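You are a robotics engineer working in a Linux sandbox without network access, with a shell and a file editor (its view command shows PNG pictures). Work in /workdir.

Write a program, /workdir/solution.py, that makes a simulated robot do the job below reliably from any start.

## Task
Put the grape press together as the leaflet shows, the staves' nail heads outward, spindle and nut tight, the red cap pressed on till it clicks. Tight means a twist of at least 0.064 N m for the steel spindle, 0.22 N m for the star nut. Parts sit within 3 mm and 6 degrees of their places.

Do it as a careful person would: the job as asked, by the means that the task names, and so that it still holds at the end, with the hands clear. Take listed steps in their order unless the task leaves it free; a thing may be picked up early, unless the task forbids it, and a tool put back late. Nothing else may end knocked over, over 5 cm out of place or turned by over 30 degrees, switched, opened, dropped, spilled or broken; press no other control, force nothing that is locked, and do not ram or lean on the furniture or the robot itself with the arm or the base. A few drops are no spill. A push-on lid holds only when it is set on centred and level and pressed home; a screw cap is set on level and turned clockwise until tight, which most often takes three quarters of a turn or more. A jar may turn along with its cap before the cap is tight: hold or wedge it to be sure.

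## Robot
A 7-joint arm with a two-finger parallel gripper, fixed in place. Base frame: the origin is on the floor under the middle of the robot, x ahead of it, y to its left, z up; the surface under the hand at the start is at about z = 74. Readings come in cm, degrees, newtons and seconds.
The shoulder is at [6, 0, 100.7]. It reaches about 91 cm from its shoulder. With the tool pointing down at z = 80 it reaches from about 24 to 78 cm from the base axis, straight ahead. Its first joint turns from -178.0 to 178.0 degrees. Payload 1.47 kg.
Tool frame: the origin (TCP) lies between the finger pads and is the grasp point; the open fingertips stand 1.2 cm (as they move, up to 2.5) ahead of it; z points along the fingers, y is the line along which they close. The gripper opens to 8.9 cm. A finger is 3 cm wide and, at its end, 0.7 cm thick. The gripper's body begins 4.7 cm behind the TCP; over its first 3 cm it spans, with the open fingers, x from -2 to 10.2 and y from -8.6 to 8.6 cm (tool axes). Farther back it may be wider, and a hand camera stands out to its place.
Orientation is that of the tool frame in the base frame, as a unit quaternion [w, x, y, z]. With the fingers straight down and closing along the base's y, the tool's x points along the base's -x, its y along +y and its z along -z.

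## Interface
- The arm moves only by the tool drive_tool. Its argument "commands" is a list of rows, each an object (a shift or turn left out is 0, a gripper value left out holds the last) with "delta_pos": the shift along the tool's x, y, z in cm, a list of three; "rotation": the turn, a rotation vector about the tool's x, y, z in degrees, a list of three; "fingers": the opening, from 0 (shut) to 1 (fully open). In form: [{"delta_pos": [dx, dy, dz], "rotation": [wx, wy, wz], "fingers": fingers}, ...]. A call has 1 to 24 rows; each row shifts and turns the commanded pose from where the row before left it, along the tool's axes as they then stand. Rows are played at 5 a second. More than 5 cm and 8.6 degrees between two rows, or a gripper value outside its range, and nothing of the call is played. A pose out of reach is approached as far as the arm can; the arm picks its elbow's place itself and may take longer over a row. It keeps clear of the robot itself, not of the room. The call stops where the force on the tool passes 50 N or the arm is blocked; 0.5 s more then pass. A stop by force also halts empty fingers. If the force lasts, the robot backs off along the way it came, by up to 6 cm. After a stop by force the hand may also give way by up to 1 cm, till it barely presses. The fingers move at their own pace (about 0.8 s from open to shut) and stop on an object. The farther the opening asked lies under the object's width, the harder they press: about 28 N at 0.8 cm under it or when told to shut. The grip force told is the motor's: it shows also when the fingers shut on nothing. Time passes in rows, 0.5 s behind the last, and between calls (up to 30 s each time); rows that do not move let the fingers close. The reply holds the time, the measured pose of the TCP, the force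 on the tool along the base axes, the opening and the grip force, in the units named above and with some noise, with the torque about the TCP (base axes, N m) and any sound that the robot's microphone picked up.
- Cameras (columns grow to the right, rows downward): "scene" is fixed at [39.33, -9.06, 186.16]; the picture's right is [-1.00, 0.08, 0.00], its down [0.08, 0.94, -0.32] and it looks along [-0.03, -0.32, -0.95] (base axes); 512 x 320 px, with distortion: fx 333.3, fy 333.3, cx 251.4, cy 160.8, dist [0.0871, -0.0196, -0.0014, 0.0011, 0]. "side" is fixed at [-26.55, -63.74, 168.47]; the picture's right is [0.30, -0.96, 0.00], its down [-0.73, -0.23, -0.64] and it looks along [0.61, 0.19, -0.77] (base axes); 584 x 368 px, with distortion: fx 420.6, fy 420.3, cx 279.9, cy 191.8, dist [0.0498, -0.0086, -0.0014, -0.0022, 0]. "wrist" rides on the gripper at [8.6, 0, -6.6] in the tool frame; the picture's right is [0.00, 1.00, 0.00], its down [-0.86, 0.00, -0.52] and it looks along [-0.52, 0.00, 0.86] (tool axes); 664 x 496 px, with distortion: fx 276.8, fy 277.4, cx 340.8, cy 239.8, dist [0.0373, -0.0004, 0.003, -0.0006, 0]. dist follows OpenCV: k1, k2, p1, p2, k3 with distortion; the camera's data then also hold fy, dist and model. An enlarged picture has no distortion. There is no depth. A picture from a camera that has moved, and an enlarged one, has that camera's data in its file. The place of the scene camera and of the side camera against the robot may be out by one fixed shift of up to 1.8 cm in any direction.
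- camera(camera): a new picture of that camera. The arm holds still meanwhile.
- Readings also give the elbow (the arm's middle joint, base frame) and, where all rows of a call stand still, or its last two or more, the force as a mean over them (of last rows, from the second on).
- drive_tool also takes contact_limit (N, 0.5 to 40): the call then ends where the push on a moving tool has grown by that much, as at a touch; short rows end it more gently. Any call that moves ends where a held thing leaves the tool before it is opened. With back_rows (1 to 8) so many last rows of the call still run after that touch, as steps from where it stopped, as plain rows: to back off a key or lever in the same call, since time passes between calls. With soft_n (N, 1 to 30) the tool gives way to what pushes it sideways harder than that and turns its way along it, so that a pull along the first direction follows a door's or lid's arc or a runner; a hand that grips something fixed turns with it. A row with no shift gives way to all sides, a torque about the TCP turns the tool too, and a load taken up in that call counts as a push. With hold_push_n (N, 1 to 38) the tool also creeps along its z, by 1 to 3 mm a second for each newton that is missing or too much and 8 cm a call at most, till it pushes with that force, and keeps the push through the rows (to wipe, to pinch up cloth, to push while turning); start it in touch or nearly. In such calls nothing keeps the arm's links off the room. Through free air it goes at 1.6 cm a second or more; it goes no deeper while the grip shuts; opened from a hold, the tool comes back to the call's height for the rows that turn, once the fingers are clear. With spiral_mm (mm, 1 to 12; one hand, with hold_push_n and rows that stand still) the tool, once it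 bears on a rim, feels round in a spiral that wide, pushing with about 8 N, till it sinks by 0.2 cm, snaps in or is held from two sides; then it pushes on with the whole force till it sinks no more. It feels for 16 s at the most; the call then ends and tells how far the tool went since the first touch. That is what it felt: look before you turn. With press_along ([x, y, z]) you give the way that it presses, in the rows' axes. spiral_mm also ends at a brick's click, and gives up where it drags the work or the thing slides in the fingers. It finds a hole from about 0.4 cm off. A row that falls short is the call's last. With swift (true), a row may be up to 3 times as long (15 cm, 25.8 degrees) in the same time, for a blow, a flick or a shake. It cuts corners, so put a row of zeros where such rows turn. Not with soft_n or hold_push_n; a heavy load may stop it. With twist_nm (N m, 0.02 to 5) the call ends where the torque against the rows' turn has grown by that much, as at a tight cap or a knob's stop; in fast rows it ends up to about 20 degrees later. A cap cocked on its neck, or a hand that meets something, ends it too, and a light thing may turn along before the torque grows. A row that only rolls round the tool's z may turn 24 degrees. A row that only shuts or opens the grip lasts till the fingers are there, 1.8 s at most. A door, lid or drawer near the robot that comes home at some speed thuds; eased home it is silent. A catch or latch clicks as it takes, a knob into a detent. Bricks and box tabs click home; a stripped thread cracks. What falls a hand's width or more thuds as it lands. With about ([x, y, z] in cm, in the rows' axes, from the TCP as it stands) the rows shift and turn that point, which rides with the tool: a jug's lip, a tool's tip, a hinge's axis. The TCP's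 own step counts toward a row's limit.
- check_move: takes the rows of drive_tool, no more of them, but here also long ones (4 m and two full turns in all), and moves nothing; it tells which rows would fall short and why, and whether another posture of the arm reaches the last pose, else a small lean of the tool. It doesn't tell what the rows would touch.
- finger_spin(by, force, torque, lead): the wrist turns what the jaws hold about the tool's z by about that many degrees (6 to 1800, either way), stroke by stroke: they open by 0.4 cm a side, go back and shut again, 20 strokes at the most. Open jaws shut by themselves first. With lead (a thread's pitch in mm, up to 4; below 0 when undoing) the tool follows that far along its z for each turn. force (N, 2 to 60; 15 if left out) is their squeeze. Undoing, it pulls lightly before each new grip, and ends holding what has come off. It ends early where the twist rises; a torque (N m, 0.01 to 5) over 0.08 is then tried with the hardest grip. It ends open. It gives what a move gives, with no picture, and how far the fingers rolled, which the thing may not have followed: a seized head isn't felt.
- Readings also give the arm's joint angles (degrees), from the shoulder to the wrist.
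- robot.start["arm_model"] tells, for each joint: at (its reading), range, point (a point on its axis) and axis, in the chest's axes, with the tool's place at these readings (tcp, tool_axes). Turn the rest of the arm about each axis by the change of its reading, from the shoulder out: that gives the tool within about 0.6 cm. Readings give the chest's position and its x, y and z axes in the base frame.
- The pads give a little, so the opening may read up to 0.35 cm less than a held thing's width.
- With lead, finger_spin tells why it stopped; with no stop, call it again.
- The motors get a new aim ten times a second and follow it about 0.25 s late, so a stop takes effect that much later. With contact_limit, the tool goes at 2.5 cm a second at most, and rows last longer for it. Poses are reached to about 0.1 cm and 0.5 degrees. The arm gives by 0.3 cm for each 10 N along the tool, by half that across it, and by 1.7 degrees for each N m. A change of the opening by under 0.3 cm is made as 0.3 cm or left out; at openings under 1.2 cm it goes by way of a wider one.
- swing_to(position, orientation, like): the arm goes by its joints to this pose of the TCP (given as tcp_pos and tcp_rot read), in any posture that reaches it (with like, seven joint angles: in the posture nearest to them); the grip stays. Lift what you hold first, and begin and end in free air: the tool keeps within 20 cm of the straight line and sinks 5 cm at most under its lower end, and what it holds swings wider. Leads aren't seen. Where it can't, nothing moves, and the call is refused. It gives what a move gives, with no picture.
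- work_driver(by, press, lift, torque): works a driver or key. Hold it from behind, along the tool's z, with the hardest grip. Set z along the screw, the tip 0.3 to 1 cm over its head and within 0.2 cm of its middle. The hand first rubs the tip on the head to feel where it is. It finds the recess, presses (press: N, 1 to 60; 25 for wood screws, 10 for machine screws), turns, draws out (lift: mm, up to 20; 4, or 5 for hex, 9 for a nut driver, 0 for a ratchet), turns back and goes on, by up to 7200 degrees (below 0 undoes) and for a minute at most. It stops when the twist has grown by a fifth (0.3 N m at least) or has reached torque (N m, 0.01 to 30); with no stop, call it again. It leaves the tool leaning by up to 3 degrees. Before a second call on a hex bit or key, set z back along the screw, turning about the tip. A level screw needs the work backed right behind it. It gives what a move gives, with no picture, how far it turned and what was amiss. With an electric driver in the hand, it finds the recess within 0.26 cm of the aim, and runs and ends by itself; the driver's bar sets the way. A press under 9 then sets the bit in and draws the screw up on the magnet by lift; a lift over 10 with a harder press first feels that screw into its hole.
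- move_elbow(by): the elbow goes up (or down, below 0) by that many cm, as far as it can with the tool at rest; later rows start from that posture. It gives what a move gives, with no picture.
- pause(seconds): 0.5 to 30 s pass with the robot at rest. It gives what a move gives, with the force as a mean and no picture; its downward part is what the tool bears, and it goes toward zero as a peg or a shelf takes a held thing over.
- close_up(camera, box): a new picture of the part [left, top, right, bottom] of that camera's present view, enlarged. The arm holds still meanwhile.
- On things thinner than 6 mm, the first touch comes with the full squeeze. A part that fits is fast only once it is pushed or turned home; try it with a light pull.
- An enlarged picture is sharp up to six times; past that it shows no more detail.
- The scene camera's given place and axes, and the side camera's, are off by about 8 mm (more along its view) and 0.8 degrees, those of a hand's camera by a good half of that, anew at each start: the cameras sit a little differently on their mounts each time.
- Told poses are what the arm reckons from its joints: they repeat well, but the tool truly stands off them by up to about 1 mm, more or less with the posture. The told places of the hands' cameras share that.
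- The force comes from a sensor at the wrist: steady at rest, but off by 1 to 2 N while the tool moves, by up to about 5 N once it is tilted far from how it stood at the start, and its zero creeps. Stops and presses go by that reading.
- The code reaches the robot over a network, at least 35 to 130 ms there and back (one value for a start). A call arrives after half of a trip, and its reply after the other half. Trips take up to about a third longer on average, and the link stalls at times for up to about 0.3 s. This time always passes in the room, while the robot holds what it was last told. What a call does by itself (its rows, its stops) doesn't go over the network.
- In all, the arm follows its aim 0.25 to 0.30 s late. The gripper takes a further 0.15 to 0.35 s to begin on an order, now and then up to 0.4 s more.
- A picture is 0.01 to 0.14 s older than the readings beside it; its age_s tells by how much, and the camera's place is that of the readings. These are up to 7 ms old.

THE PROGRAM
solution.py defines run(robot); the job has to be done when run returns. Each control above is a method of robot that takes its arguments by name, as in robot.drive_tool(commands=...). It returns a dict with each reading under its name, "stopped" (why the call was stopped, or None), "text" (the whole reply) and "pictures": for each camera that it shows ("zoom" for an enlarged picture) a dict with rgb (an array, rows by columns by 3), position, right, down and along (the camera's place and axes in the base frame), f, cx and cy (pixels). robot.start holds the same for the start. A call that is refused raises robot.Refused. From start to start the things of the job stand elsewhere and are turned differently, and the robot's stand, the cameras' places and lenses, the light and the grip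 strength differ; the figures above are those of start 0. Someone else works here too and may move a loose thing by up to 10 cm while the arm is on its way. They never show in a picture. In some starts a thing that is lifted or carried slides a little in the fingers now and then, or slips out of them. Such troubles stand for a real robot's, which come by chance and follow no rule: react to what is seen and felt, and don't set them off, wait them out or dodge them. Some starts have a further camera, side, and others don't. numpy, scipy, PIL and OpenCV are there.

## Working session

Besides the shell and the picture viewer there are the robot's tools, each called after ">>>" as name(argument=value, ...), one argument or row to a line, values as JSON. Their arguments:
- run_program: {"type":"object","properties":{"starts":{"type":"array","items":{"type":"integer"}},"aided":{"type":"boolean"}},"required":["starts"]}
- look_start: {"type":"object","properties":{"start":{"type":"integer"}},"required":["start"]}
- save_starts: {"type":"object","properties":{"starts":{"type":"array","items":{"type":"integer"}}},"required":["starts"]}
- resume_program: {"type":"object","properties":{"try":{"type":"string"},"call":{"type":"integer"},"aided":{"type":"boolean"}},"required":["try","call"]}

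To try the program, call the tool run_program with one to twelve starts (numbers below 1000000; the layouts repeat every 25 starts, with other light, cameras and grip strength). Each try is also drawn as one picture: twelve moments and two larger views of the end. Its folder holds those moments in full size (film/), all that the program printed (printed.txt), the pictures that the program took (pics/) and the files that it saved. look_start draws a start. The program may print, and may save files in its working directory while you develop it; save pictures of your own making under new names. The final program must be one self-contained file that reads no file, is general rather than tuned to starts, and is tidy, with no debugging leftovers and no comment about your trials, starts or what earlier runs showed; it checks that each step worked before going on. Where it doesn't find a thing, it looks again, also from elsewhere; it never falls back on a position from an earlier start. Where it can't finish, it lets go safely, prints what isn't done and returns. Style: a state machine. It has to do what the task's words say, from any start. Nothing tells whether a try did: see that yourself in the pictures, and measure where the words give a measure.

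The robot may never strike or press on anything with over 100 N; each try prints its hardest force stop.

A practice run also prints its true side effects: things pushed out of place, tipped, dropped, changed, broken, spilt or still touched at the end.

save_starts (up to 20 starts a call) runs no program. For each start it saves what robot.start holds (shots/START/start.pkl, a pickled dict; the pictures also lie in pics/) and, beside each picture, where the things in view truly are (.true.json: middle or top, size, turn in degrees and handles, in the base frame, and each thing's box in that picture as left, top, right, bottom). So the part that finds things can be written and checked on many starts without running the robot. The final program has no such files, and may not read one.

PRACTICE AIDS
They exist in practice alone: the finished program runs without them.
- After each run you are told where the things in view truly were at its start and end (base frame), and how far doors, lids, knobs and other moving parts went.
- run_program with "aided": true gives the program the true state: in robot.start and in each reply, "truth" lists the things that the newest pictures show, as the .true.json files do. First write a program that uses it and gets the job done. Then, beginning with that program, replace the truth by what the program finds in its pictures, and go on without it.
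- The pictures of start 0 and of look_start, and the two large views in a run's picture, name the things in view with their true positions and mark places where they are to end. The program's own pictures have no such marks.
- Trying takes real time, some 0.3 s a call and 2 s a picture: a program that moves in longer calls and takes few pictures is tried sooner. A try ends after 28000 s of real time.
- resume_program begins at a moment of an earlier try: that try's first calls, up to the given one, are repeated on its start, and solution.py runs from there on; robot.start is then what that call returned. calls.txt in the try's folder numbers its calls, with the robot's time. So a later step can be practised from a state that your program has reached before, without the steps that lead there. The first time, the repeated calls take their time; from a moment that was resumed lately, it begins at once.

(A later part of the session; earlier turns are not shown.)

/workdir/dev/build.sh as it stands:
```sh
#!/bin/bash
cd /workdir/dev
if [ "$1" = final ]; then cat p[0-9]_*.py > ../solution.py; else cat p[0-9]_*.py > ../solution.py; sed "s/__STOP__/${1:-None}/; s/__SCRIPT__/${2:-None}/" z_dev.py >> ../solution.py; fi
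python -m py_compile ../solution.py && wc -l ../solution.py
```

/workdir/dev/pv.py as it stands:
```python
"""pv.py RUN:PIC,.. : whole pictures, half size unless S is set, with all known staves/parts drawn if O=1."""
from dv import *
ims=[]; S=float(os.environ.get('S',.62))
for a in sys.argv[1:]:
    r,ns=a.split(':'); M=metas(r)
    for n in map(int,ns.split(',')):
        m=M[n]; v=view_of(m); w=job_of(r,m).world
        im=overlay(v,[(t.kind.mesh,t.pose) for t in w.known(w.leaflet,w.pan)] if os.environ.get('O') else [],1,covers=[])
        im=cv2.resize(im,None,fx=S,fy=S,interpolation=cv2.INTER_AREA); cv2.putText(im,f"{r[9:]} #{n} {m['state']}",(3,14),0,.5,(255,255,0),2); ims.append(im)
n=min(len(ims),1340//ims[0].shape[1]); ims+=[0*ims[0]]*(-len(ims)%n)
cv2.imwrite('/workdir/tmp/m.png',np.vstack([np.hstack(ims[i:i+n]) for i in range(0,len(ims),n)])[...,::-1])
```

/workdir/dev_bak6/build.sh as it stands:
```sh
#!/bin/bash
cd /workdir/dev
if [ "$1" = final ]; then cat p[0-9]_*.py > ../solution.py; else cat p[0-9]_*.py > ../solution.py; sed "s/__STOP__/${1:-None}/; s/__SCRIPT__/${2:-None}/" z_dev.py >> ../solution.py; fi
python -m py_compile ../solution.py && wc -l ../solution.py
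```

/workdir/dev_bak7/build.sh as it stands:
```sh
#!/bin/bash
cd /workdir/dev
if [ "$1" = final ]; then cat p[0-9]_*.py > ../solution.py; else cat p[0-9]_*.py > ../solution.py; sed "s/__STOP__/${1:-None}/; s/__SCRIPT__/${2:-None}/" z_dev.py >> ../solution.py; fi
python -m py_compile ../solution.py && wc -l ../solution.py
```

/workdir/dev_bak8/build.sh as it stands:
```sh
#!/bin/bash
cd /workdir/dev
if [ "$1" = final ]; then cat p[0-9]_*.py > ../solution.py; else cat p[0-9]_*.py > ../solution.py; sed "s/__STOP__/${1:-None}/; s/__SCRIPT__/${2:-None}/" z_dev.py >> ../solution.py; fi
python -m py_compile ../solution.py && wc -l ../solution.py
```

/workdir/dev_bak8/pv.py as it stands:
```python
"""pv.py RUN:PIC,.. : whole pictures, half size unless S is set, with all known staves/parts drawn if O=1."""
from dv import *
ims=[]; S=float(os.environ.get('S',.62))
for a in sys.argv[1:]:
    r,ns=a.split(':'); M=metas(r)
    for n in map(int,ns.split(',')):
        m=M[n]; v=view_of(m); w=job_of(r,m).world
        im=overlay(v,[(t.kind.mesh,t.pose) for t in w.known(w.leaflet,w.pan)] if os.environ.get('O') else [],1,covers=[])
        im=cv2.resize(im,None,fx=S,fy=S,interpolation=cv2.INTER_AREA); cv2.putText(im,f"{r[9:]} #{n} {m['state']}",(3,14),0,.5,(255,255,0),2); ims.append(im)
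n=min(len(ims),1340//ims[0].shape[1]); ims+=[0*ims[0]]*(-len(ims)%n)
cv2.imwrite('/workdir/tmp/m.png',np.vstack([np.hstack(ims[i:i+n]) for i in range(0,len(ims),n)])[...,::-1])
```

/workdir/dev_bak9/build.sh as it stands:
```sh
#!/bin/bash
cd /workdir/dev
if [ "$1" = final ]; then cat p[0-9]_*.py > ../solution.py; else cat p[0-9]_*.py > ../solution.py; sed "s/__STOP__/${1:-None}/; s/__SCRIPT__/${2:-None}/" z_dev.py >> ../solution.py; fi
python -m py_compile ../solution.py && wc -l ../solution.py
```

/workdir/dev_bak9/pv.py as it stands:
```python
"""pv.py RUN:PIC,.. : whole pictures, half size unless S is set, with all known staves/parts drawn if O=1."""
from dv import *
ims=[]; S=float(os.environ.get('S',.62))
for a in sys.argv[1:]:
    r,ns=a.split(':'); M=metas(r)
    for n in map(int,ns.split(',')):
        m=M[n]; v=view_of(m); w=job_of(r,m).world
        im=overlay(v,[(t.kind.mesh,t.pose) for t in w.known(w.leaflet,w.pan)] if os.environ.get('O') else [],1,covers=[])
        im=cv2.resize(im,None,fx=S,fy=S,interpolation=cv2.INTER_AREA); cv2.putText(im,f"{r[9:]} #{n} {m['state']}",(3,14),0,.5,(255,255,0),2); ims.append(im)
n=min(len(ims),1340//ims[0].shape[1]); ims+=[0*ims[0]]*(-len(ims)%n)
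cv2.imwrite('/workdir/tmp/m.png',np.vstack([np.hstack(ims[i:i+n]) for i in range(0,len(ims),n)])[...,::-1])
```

```bash
cd /workdir/dev; S=1.0 python pv.py 040_start218:13,14; cat p2_parts.py | sed -n 1,216p
```

```text
# ---------------------------------------------------------------- the things of the job

def tip(width):
    """How far the fingertips stand ahead of the TCP at an opening."""
    return np.sqrt(5.5 ** 2 - (width / 2 - 0.9) ** 2) - 2.99


def hand_boxes(width):
    """The hand and wrist as boxes (x0, x1, y0, y1, z0, z1) in the tool frame."""
    w, t = width / 2, tip(width)
    finger = [(1.5, 0.7, t - 0.8, t), (1.5, 1.45, t - 7, t - 0.75), (1.2, 2.4, -7, t - 4.4),
              (1.0, 3.5, -7.5, t - 5.2), (0.9, min(5.3, 8.7 - w), -10, t - 5.85)]
    return np.array([(-x, x, *sorted((s * w, s * (w + u))), z0, z1) for x, u, z0, z1 in finger for s in (-1, 1)] + [
        (-2.1, 3.3, -5.2, 5.2, -16, -4.6), (-2.8, 3.3, -5.2, 5.2, -16, -7), (-5.5, -2, -1.7, 1.7, -11.7, -7.8),
        (7.3, 10.9, -1.4, 1.4, -9.5, -5.8), (3, 9, -1.8, 1.8, -16, -9.7), (-5, 5, -5, 5, -36, -14)])


def hand_mesh(width):
    """What the wrist camera sees of the hand, a little larger than it is."""
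    return Mesh([], [box(*b[:4] + (-0.1, 0.1, -0.03, 0.03), max(b[4], -8), b[5] + 0.1) for b in hand_boxes(width)[:11]])


def pinch(point, closing, width, depths, tilts=range(-180, 180, 10), cost=0.0, asides=(0, -0.9, 0.9)):
    """Grips that close along a level axis of a thing, as (tool pose in its frame, width, cost).

    The point lies on the pads, one of the depths behind the fingertips and one of the asides from
    their middle. At tilt 0 the fingers point down the thing's z; the first depth is the best.
    """
    grips = []
    for side in (0, 180):
        for tilt in tilts:
            for k, depth in enumerate(depths):
                for aside in asides:
                    G = (flat(*point, closing - 90 + side) @ turn(y=tilt) @ DOWN
                         @ shift(aside, 0, depth - tip(width)))
                    grips.append((G, width, cost + abs(tilt) / 40 + 0.5 * k + abs(aside)))
    return grips


def nip(point, width, cost, tilts=range(20, 61, 10)):
    """Slanting grips along x with a corner of the pads, for a thin thing that lies flat."""
    return pinch(point, 0, width, [0.25], [sign * tilt for tilt in tilts for sign in (-1, 1)], cost, (-1.22, 1.22))


def loosened(grips):
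    """The grips turned askew: good enough to move a thing to a better place, though it may turn in the fingers."""
    return [(G @ shift(z=tip(width) - 0.5) @ skew @ shift(z=0.5 - tip(wide)), wide, cost + abs(a) / 20)
            for G, width, cost in grips[::3] for a in (-28, -15, 15, 28)
            for skew, span in ((turn(z=a), 3.0), (turn(x=a), 1.6))
            for wide in [(width + span * np.sin(np.radians(abs(a)))) / np.cos(np.radians(a))] if wide < 8]


class Kind:
    """A sort of thing: its coloured solids, the turns that leave it the same and the grips that hold it.

    It can lie in so many `ways`, and drops into them if it is set down turned by one of the `slants`.
    `nails` are the places of dark nail heads on the face that looks along -y.
    """

    def __init__(self, name, skins, grips=(), fold=1, flips=None, blank=(), ways=1, slants=(), nails=()):
        self.name, self.grips, self.colour, self.slants, self.nails = name, list(grips), skins[-1][0], slants, nails
        self.skins = [(colour, Mesh(solids, blank if colour == self.colour else ())) for colour, solids in skins]
        self.mesh = Mesh([solid for _, solids in skins for solid in solids], blank)
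        self.dots, self.centre = self.mesh.dots(), self.mesh.centre()
        self.bounds = np.c_[self.mesh.V.min(0), self.mesh.V.max(0)].reshape(1, 6)
        self.radius = np.linalg.norm(self.mesh.V - self.centre, axis=1).max()
        self.round = fold == 0
        self.same = [turn(z=a) for a in np.arange(0, 360, 360 / (fold or 18))]
        if flips is not None:
            self.same += [S @ shift(z=flips) @ turn(x=180) for S in self.same]
        self.rests = [self.resting(np.array([0, 0, -1.0]))] if ways == 1 else self.find_rests()[:ways]

    def resting(self, down):
        """The pose on the level z = 0, its middle over the origin, with that direction down."""
        axis = np.cross(down, (0, 0, -1))
        angle = np.degrees(np.arccos(np.clip(-down[2], -1, 1)))
        T = turn(*(unit(axis) * angle)) if np.linalg.norm(axis) > 1e-6 else turn(x=angle)
        return shift(*-apply(T, self.centre)[:2], -apply(T, self.mesh.V)[:, 2].min()) @ T

    def find_rests(self):
        """The different ways in which it can lie on a level, upright first and then the lowest."""
        planes = ConvexHull(self.mesh.V).equations
        normals, heights = planes[:, :3], -(planes[:, :3] @ self.centre + planes[:, 3])
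        feet = self.centre + normals * heights[:, None]
        steady = (feet @ normals.T + planes[:, 3]).max(1) < 1e-5
        downs = []
        for n in normals[steady][np.argsort(normals[steady, 2])]:
            if all(max(n @ S[:3, :3] @ d for S in self.same) < 0.97 for d in downs):
                downs.append(n)
        rests = [self.resting(n) for n in downs]
        return rests[:1] + sorted(rests[1:], key=lambda T: apply(T, self.centre)[2])

    def settled(self, T, level):
        """The resting pose on a level that is most like a pose."""
        rest = max((R @ S for R in self.rests for S in self.same), key=lambda R: R[2, :3] @ T[2, :3])
        return flat(*apply(T, self.centre)[:2], level, yaw_of(T @ inv(rest))) @ rest

    def slanted(self, T):
        """The poses on the table from which it drops into a resting pose there."""
        poses = [T @ shift(*self.centre) @ S @ shift(*-self.centre) for S in self.slants]
        return [shift(z=TABLE - apply(U, self.mesh.V)[:, 2].min()) @ U for U in poses]

    def offset(self, T, goal):
        """How far a pose is from a goal, in cm and degrees, and the like goal that is nearest."""
        if self.round:
            likes = [goal @ S @ turn(z=yaw_of(inv(goal @ S) @ T)) for S in self.same[::18]]
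        else:
            likes = [goal @ S for S in self.same]
        angles = [np.linalg.norm(rotvec(inv(G) @ T)) for G in likes]
        G = likes[int(np.argmin(angles))]
        return np.linalg.norm(apply(T, self.centre) - apply(G, self.centre)), min(angles), G


def around(solid, count, phase=0.0):
    return [moved(solid, turn(z=phase + 360 * k / count)) for k in range(count)]


def tube(outer, inner, z0, z1, n=36, phase=0.0):
    return lathe([(outer, z0), (outer, z1), (inner, z1), (inner, z0)], n, phase, hollow=True)


def stave_solid(foot=0.0):
    sections = [(foot, 1.39, -0.55), (7.2, 1.39, -0.55), (7.22, 1.39, -0.25), (8.5, 1.39, -0.25), (8.8, 1.21, 0.0)]
    return loft([level(rect(-x, x, y, 0.55), z) for z, x, y in sections])


def pan_kind():
    def ten_sided(profile):
        return lathe([(a / np.cos(np.pi / 10), z) for a, z in profile], 10, hollow=True)

    def wedge(inset, z):
        return level([(5.4, inset - 0.244), (6.565, inset - 0.623), (6.565, 0.623 - inset), (5.4, 0.244 - inset)], z)

    lug, hole = rect(8.5, 11.75, -1.3, 1.3), rect(9.85, 11.15, -0.65, 0.65)
    red = [tube(9.19, 8.665, 6.3, 8.18, 24, 7.5), tube(8.6, 0.53, 6.4, 7.0, 24, 7.5),
           ten_sided([(5.19, 6.9), (5.19, 8.44), (5.04, 8.6), (4.77, 8.6), (4.77, 6.9)]),
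           ten_sided([(6.74, 6.9), (6.74, 8.6), (6.52, 8.6), (6.37, 8.44), (6.37, 6.9)]),
           loft([level(lug, 4.1), level(lug, 6.05), level(hole, 6.05), level(hole, 4.1)], capped=False),
           *around(loft([wedge(0, 6.9), wedge(0, 8.44), wedge(0.15, 8.6)]), 10)]
    base = [box(-9.93, 19.74, -9.76, 9.76, 0, 1.0), moved(tube(2.75, 2.41, 0.95, 1.68, 32), shift(15.97)),
            *around(moved(lathe([(0.5, 1.5), (0.5, 2.1)], 12), shift(10.97)), 4, 45)]
    legs = [*around(loft([level(rect(8.8, 10.4, -0.95, 0.95), 1.2), level(rect(6.3, 8.5, -0.95, 0.95), 6.4)]), 4, 45),
            *around(box(8.8, 12.0, -0.95, 0.95, 0.98, 1.5), 4, 45)]
    grips = [grip for a in (-90, -54, 54, 90)
             for grip in pinch((*circle(5.755, 1, a)[0], 8.1), a, 1.97, [0.4], (0,), abs(a) / 100, (0,))]
    return Kind("pan", [("wood", base), ("red", red)], grips, blank=legs)


def rack_kind(slots):
    """The rack, with staves in the given slots."""
    return Kind("rack", [("wood", [box(-5.5, 5.5, -17, 12, 0, 2.05)] + [moved(stave_solid(1.2), S) for S in slots])])


def board_kind():
    rays = circle(1, 40)[:21]
    rim, notch = (np.maximum(P, (-9, 0.15)) for P in (5.07 * rays, 1.255 * rays / np.abs(rays).max(1, keepdims=True)))
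    half = loft([np.array([(*a, 0), (*a, 1.13), (*b, 1.13), (*b, 0)]) for a, b in zip(notch, rim)])
    solids = [half, box(-1.98, 1.98, 1.6, 3.0, 1.11, 7.98)]
    grips = pinch((0, 2.3, 7.2), 0, 3.96, [0.8]) + pinch((0, 2.3, 7.2), 90, 1.4, [0.8], cost=0.6)
    grips += pinch((0, 2.3, 5.5), 0, 3.96, [0.6], cost=2)
    return Kind("pressing board", [("oak", solids)], grips, ways=3, slants=(turn(x=-20), turn(x=20)))


def spout_kind():
    peg = loft([level(rect(-r, r, -r, r), z) for r, z in ((0.42, -1.75), (0.6, -1.55), (0.6, 0.05))])
    solids = [box(-1, 4.6, -1.25, 1.25, 0, 0.29), peg, *around(box(-2.8, 2.8, 1.01, 1.25, 0.28, 1.46), 2)]
    solids[2:] = [moved(wall, shift(1.8)) for wall in solids[2:]]
    grips = (pinch((3.1, 0, 0.75), 90, 2.5, [0.7, 0.35], cost=0.2) + pinch((1.9, 0, 0.75), 90, 2.5, [0.7, 0.35])
             + pinch((1.8, 0, 0.5), 0, 5.6, [0.6, 0.25, -0.1], cost=1.5)
             + pinch((0.3, 0, 0.75), 90, 2.5, [0.6], cost=1.0)
             + [(shift(2.9, side * 0.9, 0.73) @ turn(x=-side * 90) @ G, width, cost)
                for side in (-1, 1) for G, width, cost in pinch((0, 0, 0), 90, 1.46, [0.5], range(-40, 41, 10), 2.5)])
    return Kind("spout", [("grey", solids)], grips, ways=6, slants=(turn(y=-23),))


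SLOTS = [flat(x, y, 0.8) for y in (-10, -5, 0, 5, 10) for x in (-2.5, 2.5)]
PAN = pan_kind()
RACK = rack_kind([])
STAND = Kind("stand", [("wood", [lathe([(3.0, 0), (3.0, 1.63)]), lathe([(1.2, 1.6), (1.2, 4.53)], 24)])], fold=0)
LEAFLET = Kind("leaflet", [("paper", [
    loft([level(rect(x, x + 8, 15.5 * u - 0.5, 22 - 5 * u), 27.5 * u) for u in np.linspace(0, 1, 5)])
    for x in range(-24, 24, 8)])])
SPINDLE = Kind("spindle", [("grey", [lathe([(0.42, 0), (0.5, 0.1), (0.5, 1.0), (0.6, 1.02), (0.6, 10.05)], 20),
                                     lathe([(0.59, 10.0), (0.59, 15.05), (0.48, 15.2)], 20)])],
               pinch((0, 0, 12.2), 0, 1.2, [1.5], (0,)) + pinch((0, 0, 13.6), 0, 1.2, [1.0], cost=1.0)
               + [grip for z in (9.5, 7.0, 12.0, 4.5, 2.5) for cost in [2.5 + abs(z - 9) / 4]
                  for grip in pinch((0, 0, z), 0, 1.2, [0.4, 0.25], (-100, -90, -80, 80, 90, 100), cost)
                  + nip((0, 0, z), 1.2, cost + 0.5, (*range(20, 71, 10), *range(110, 161, 10)))], fold=0, ways=2)
GRID = Kind("drain grid", [("white", [lathe([(4.7, 0), (4.7, 1.6)], 48), tube(1.1, 0.65, 1.55, 3.4, 24)])],
            pinch((0, 0, 2.8), 0, 2.2, [0.55, 0.3], range(-180, 180, 6)), fold=0, ways=3)
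STAVE = Kind("stave", [("oak", [stave_solid()])],
             pinch((0, 0.15, 8.0), 90, 0.8, [0.45]) + pinch((0, 0.05, 7.7), 0, 2.78, [0.7, 0.35], cost=2.0)
             + nip((0, 0, 6.6), 2.78, 2.5) + nip((0, 0.15, 7.7), 2.78, 2.6) + nip((0, -0.05, 7.5), 2.78, 2.6)
             + [grip for z in (6.0, 4.0, 1.1) for grip in pinch((0, 0, z), 0, 2.78, [0.5], cost=4.2 - z / 4)]
             + [grip for z in (5.8, 4.4, 3.0, 1.5) for cost in [1.5 + abs(z - 4.4) / 3]
                for grip in pinch((0, 0, z), 0, 2.78, [0.33], (-90, 90), cost)
                + nip((0, 0, z), 2.78, cost + 1, (*range(30, 81, 10), 105, 120))]
             + [grip for z in (6.0, 1.0) for grip in pinch((0, 0, z), 90, 1.1, [0.7], cost=4.2 - z / 4)],
             ways=5, nails=[(0, -0.56, 2.85), (0, -0.56, 5.88)])
HOOP = Kind("hoop", [("black", [tube(6.7, 6.4, 0, 1.38, 48), *around(box(6.5, 9.36, -0.49, 0.49, 0.1, 1.28), 2)])],
            pinch((8.4, 0, 0.7), 90, 1.0, [0.45, 0.2], range(-40, 41, 10)), fold=2, flips=1.38)
BOARD = board_kind()
PLATE = Kind("thrust plate",
             [("red", [lathe([(2.79, 0), (2.79, 1.0), (0.78, 1.0), (0.66, 0.88), (0.66, 0)], 40, hollow=True)])],
             pinch((0, 0, 0.6), 0, 5.55, [0.42, 0.15], range(-50, 51, 10)), fold=0, flips=1.0)
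NUT = Kind("star nut", [("black", [tube(1.39, 0.64, 0, 2.0, 32), *around(box(1, 2.63, -0.49, 0.49, 0.65, 1.87), 4)])],
           pinch((0, 0, 1.25), 0, 5.4, [0.7, 0.35]), fold=4, ways=4)
CAP = Kind("cap", [("red", [lathe([(1.09, 0), (1.09, 1.39), (0.7, 1.8)], 32)])],
           pinch((0, 0, 0.85), 0, 2.18, [0.55, 0.25])
           + pinch((0, 0, 0.35), 0, 2.18, [0.28], cost=1.5, asides=(-0.6, 0.6)), fold=0, ways=3)
CUP = Kind("cup", [("blue", [lathe([(2.3, 0), (2.69, 2.43), (2.8, 4.42), (2.47, 4.42), (2.0, 0.3)], hollow=True),
                             lathe([(2.1, 0.02), (2.1, 0.3)], 12)])],
           pinch((0, 0, 3.4), 0, 5.55, [0.9, 0.4]), fold=0, ways=3)
SPOUT = spout_kind()
```

View /workdir/tmp/m.png

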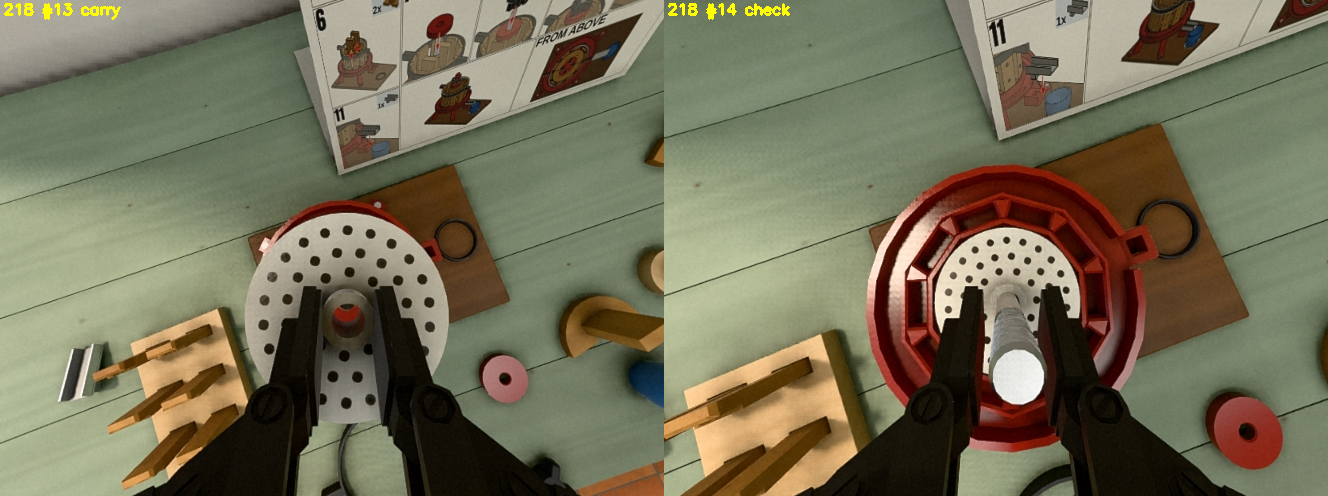

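```bash
cd /workdir/dev; ./build.sh final; awk 'length>120' ../solution.py | wc -l; grep -n "print(\|open(\|pickle\|truth\|imwrite\|import " ../solution.py; python -m pyflakes ../solution.py 2>&1 | head; sed -n 1,75p ../solution.py; cp ../solution.py /workdir/final_a.py
```

```text
2393 ../solution.py
0
5:from itertools import islice, product, takewhile
7:import cv2
8:import numpy as np
9:from scipy import ndimage
10:from scipy.optimize import least_squares
11:from scipy.spatial import ConvexHull, KDTree
12:from scipy.spatial.transform import Rotation
2318:        print(f"Trouble in '{state.__name__}': {trouble}")
2389:        print("Not done: " + ", ".join(missing) if missing else "The press is put together.")
python3.13: No module named pyflakes
"""Assembles the grape press, step by step as its leaflet shows.

Lengths are in cm, angles in degrees, poses are 4x4 matrices in the base frame.
"""
from itertools import islice, product, takewhile

import cv2
import numpy as np
from scipy import ndimage
from scipy.optimize import least_squares
from scipy.spatial import ConvexHull, KDTree
from scipy.spatial.transform import Rotation

TABLE = 74.0


# ---------------------------------------------------------------- poses

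def pose(p=(0, 0, 0), R=np.eye(3)):
    T = np.eye(4)
    T[:3, :3], T[:3, 3] = R, p
    return T


def shift(x=0.0, y=0.0, z=0.0):
    return pose((x, y, z))


def turn(x=0.0, y=0.0, z=0.0):
    return pose(R=Rotation.from_rotvec([x, y, z], degrees=True).as_matrix())


def flat(x, y, z, yaw=0.0):
    """The pose of a thing that stands upright."""
    return shift(x, y, z) @ turn(z=yaw)


def nudge(d):
    """A small motion from three shifts and a rotation vector."""
    return pose(d[:3], Rotation.from_rotvec(d[3:6], degrees=True).as_matrix())


def inv(T):
    return pose(-T[:3, :3].T @ T[:3, 3], T[:3, :3].T)


def apply(T, P):
    return np.asarray(P, float) @ T[:3, :3].T + T[:3, 3]


def rotvec(T):
    return Rotation.from_matrix(T[:3, :3]).as_rotvec(degrees=True)


def yaw_of(T):
    return np.degrees(np.arctan2(T[1, 0] - T[0, 1], T[0, 0] + T[1, 1]))


def tilt_of(T):
    return np.degrees(np.arccos(np.clip(T[2, 2], -1, 1)))


def wrap(a, period=360.0):
    return (a + period / 2) % period - period / 2


def unit(v):
    return v / np.maximum(np.linalg.norm(v, axis=-1, keepdims=True), 1e-12)


DOWN = turn(y=180)


# ---------------------------------------------------------------- meshes
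```

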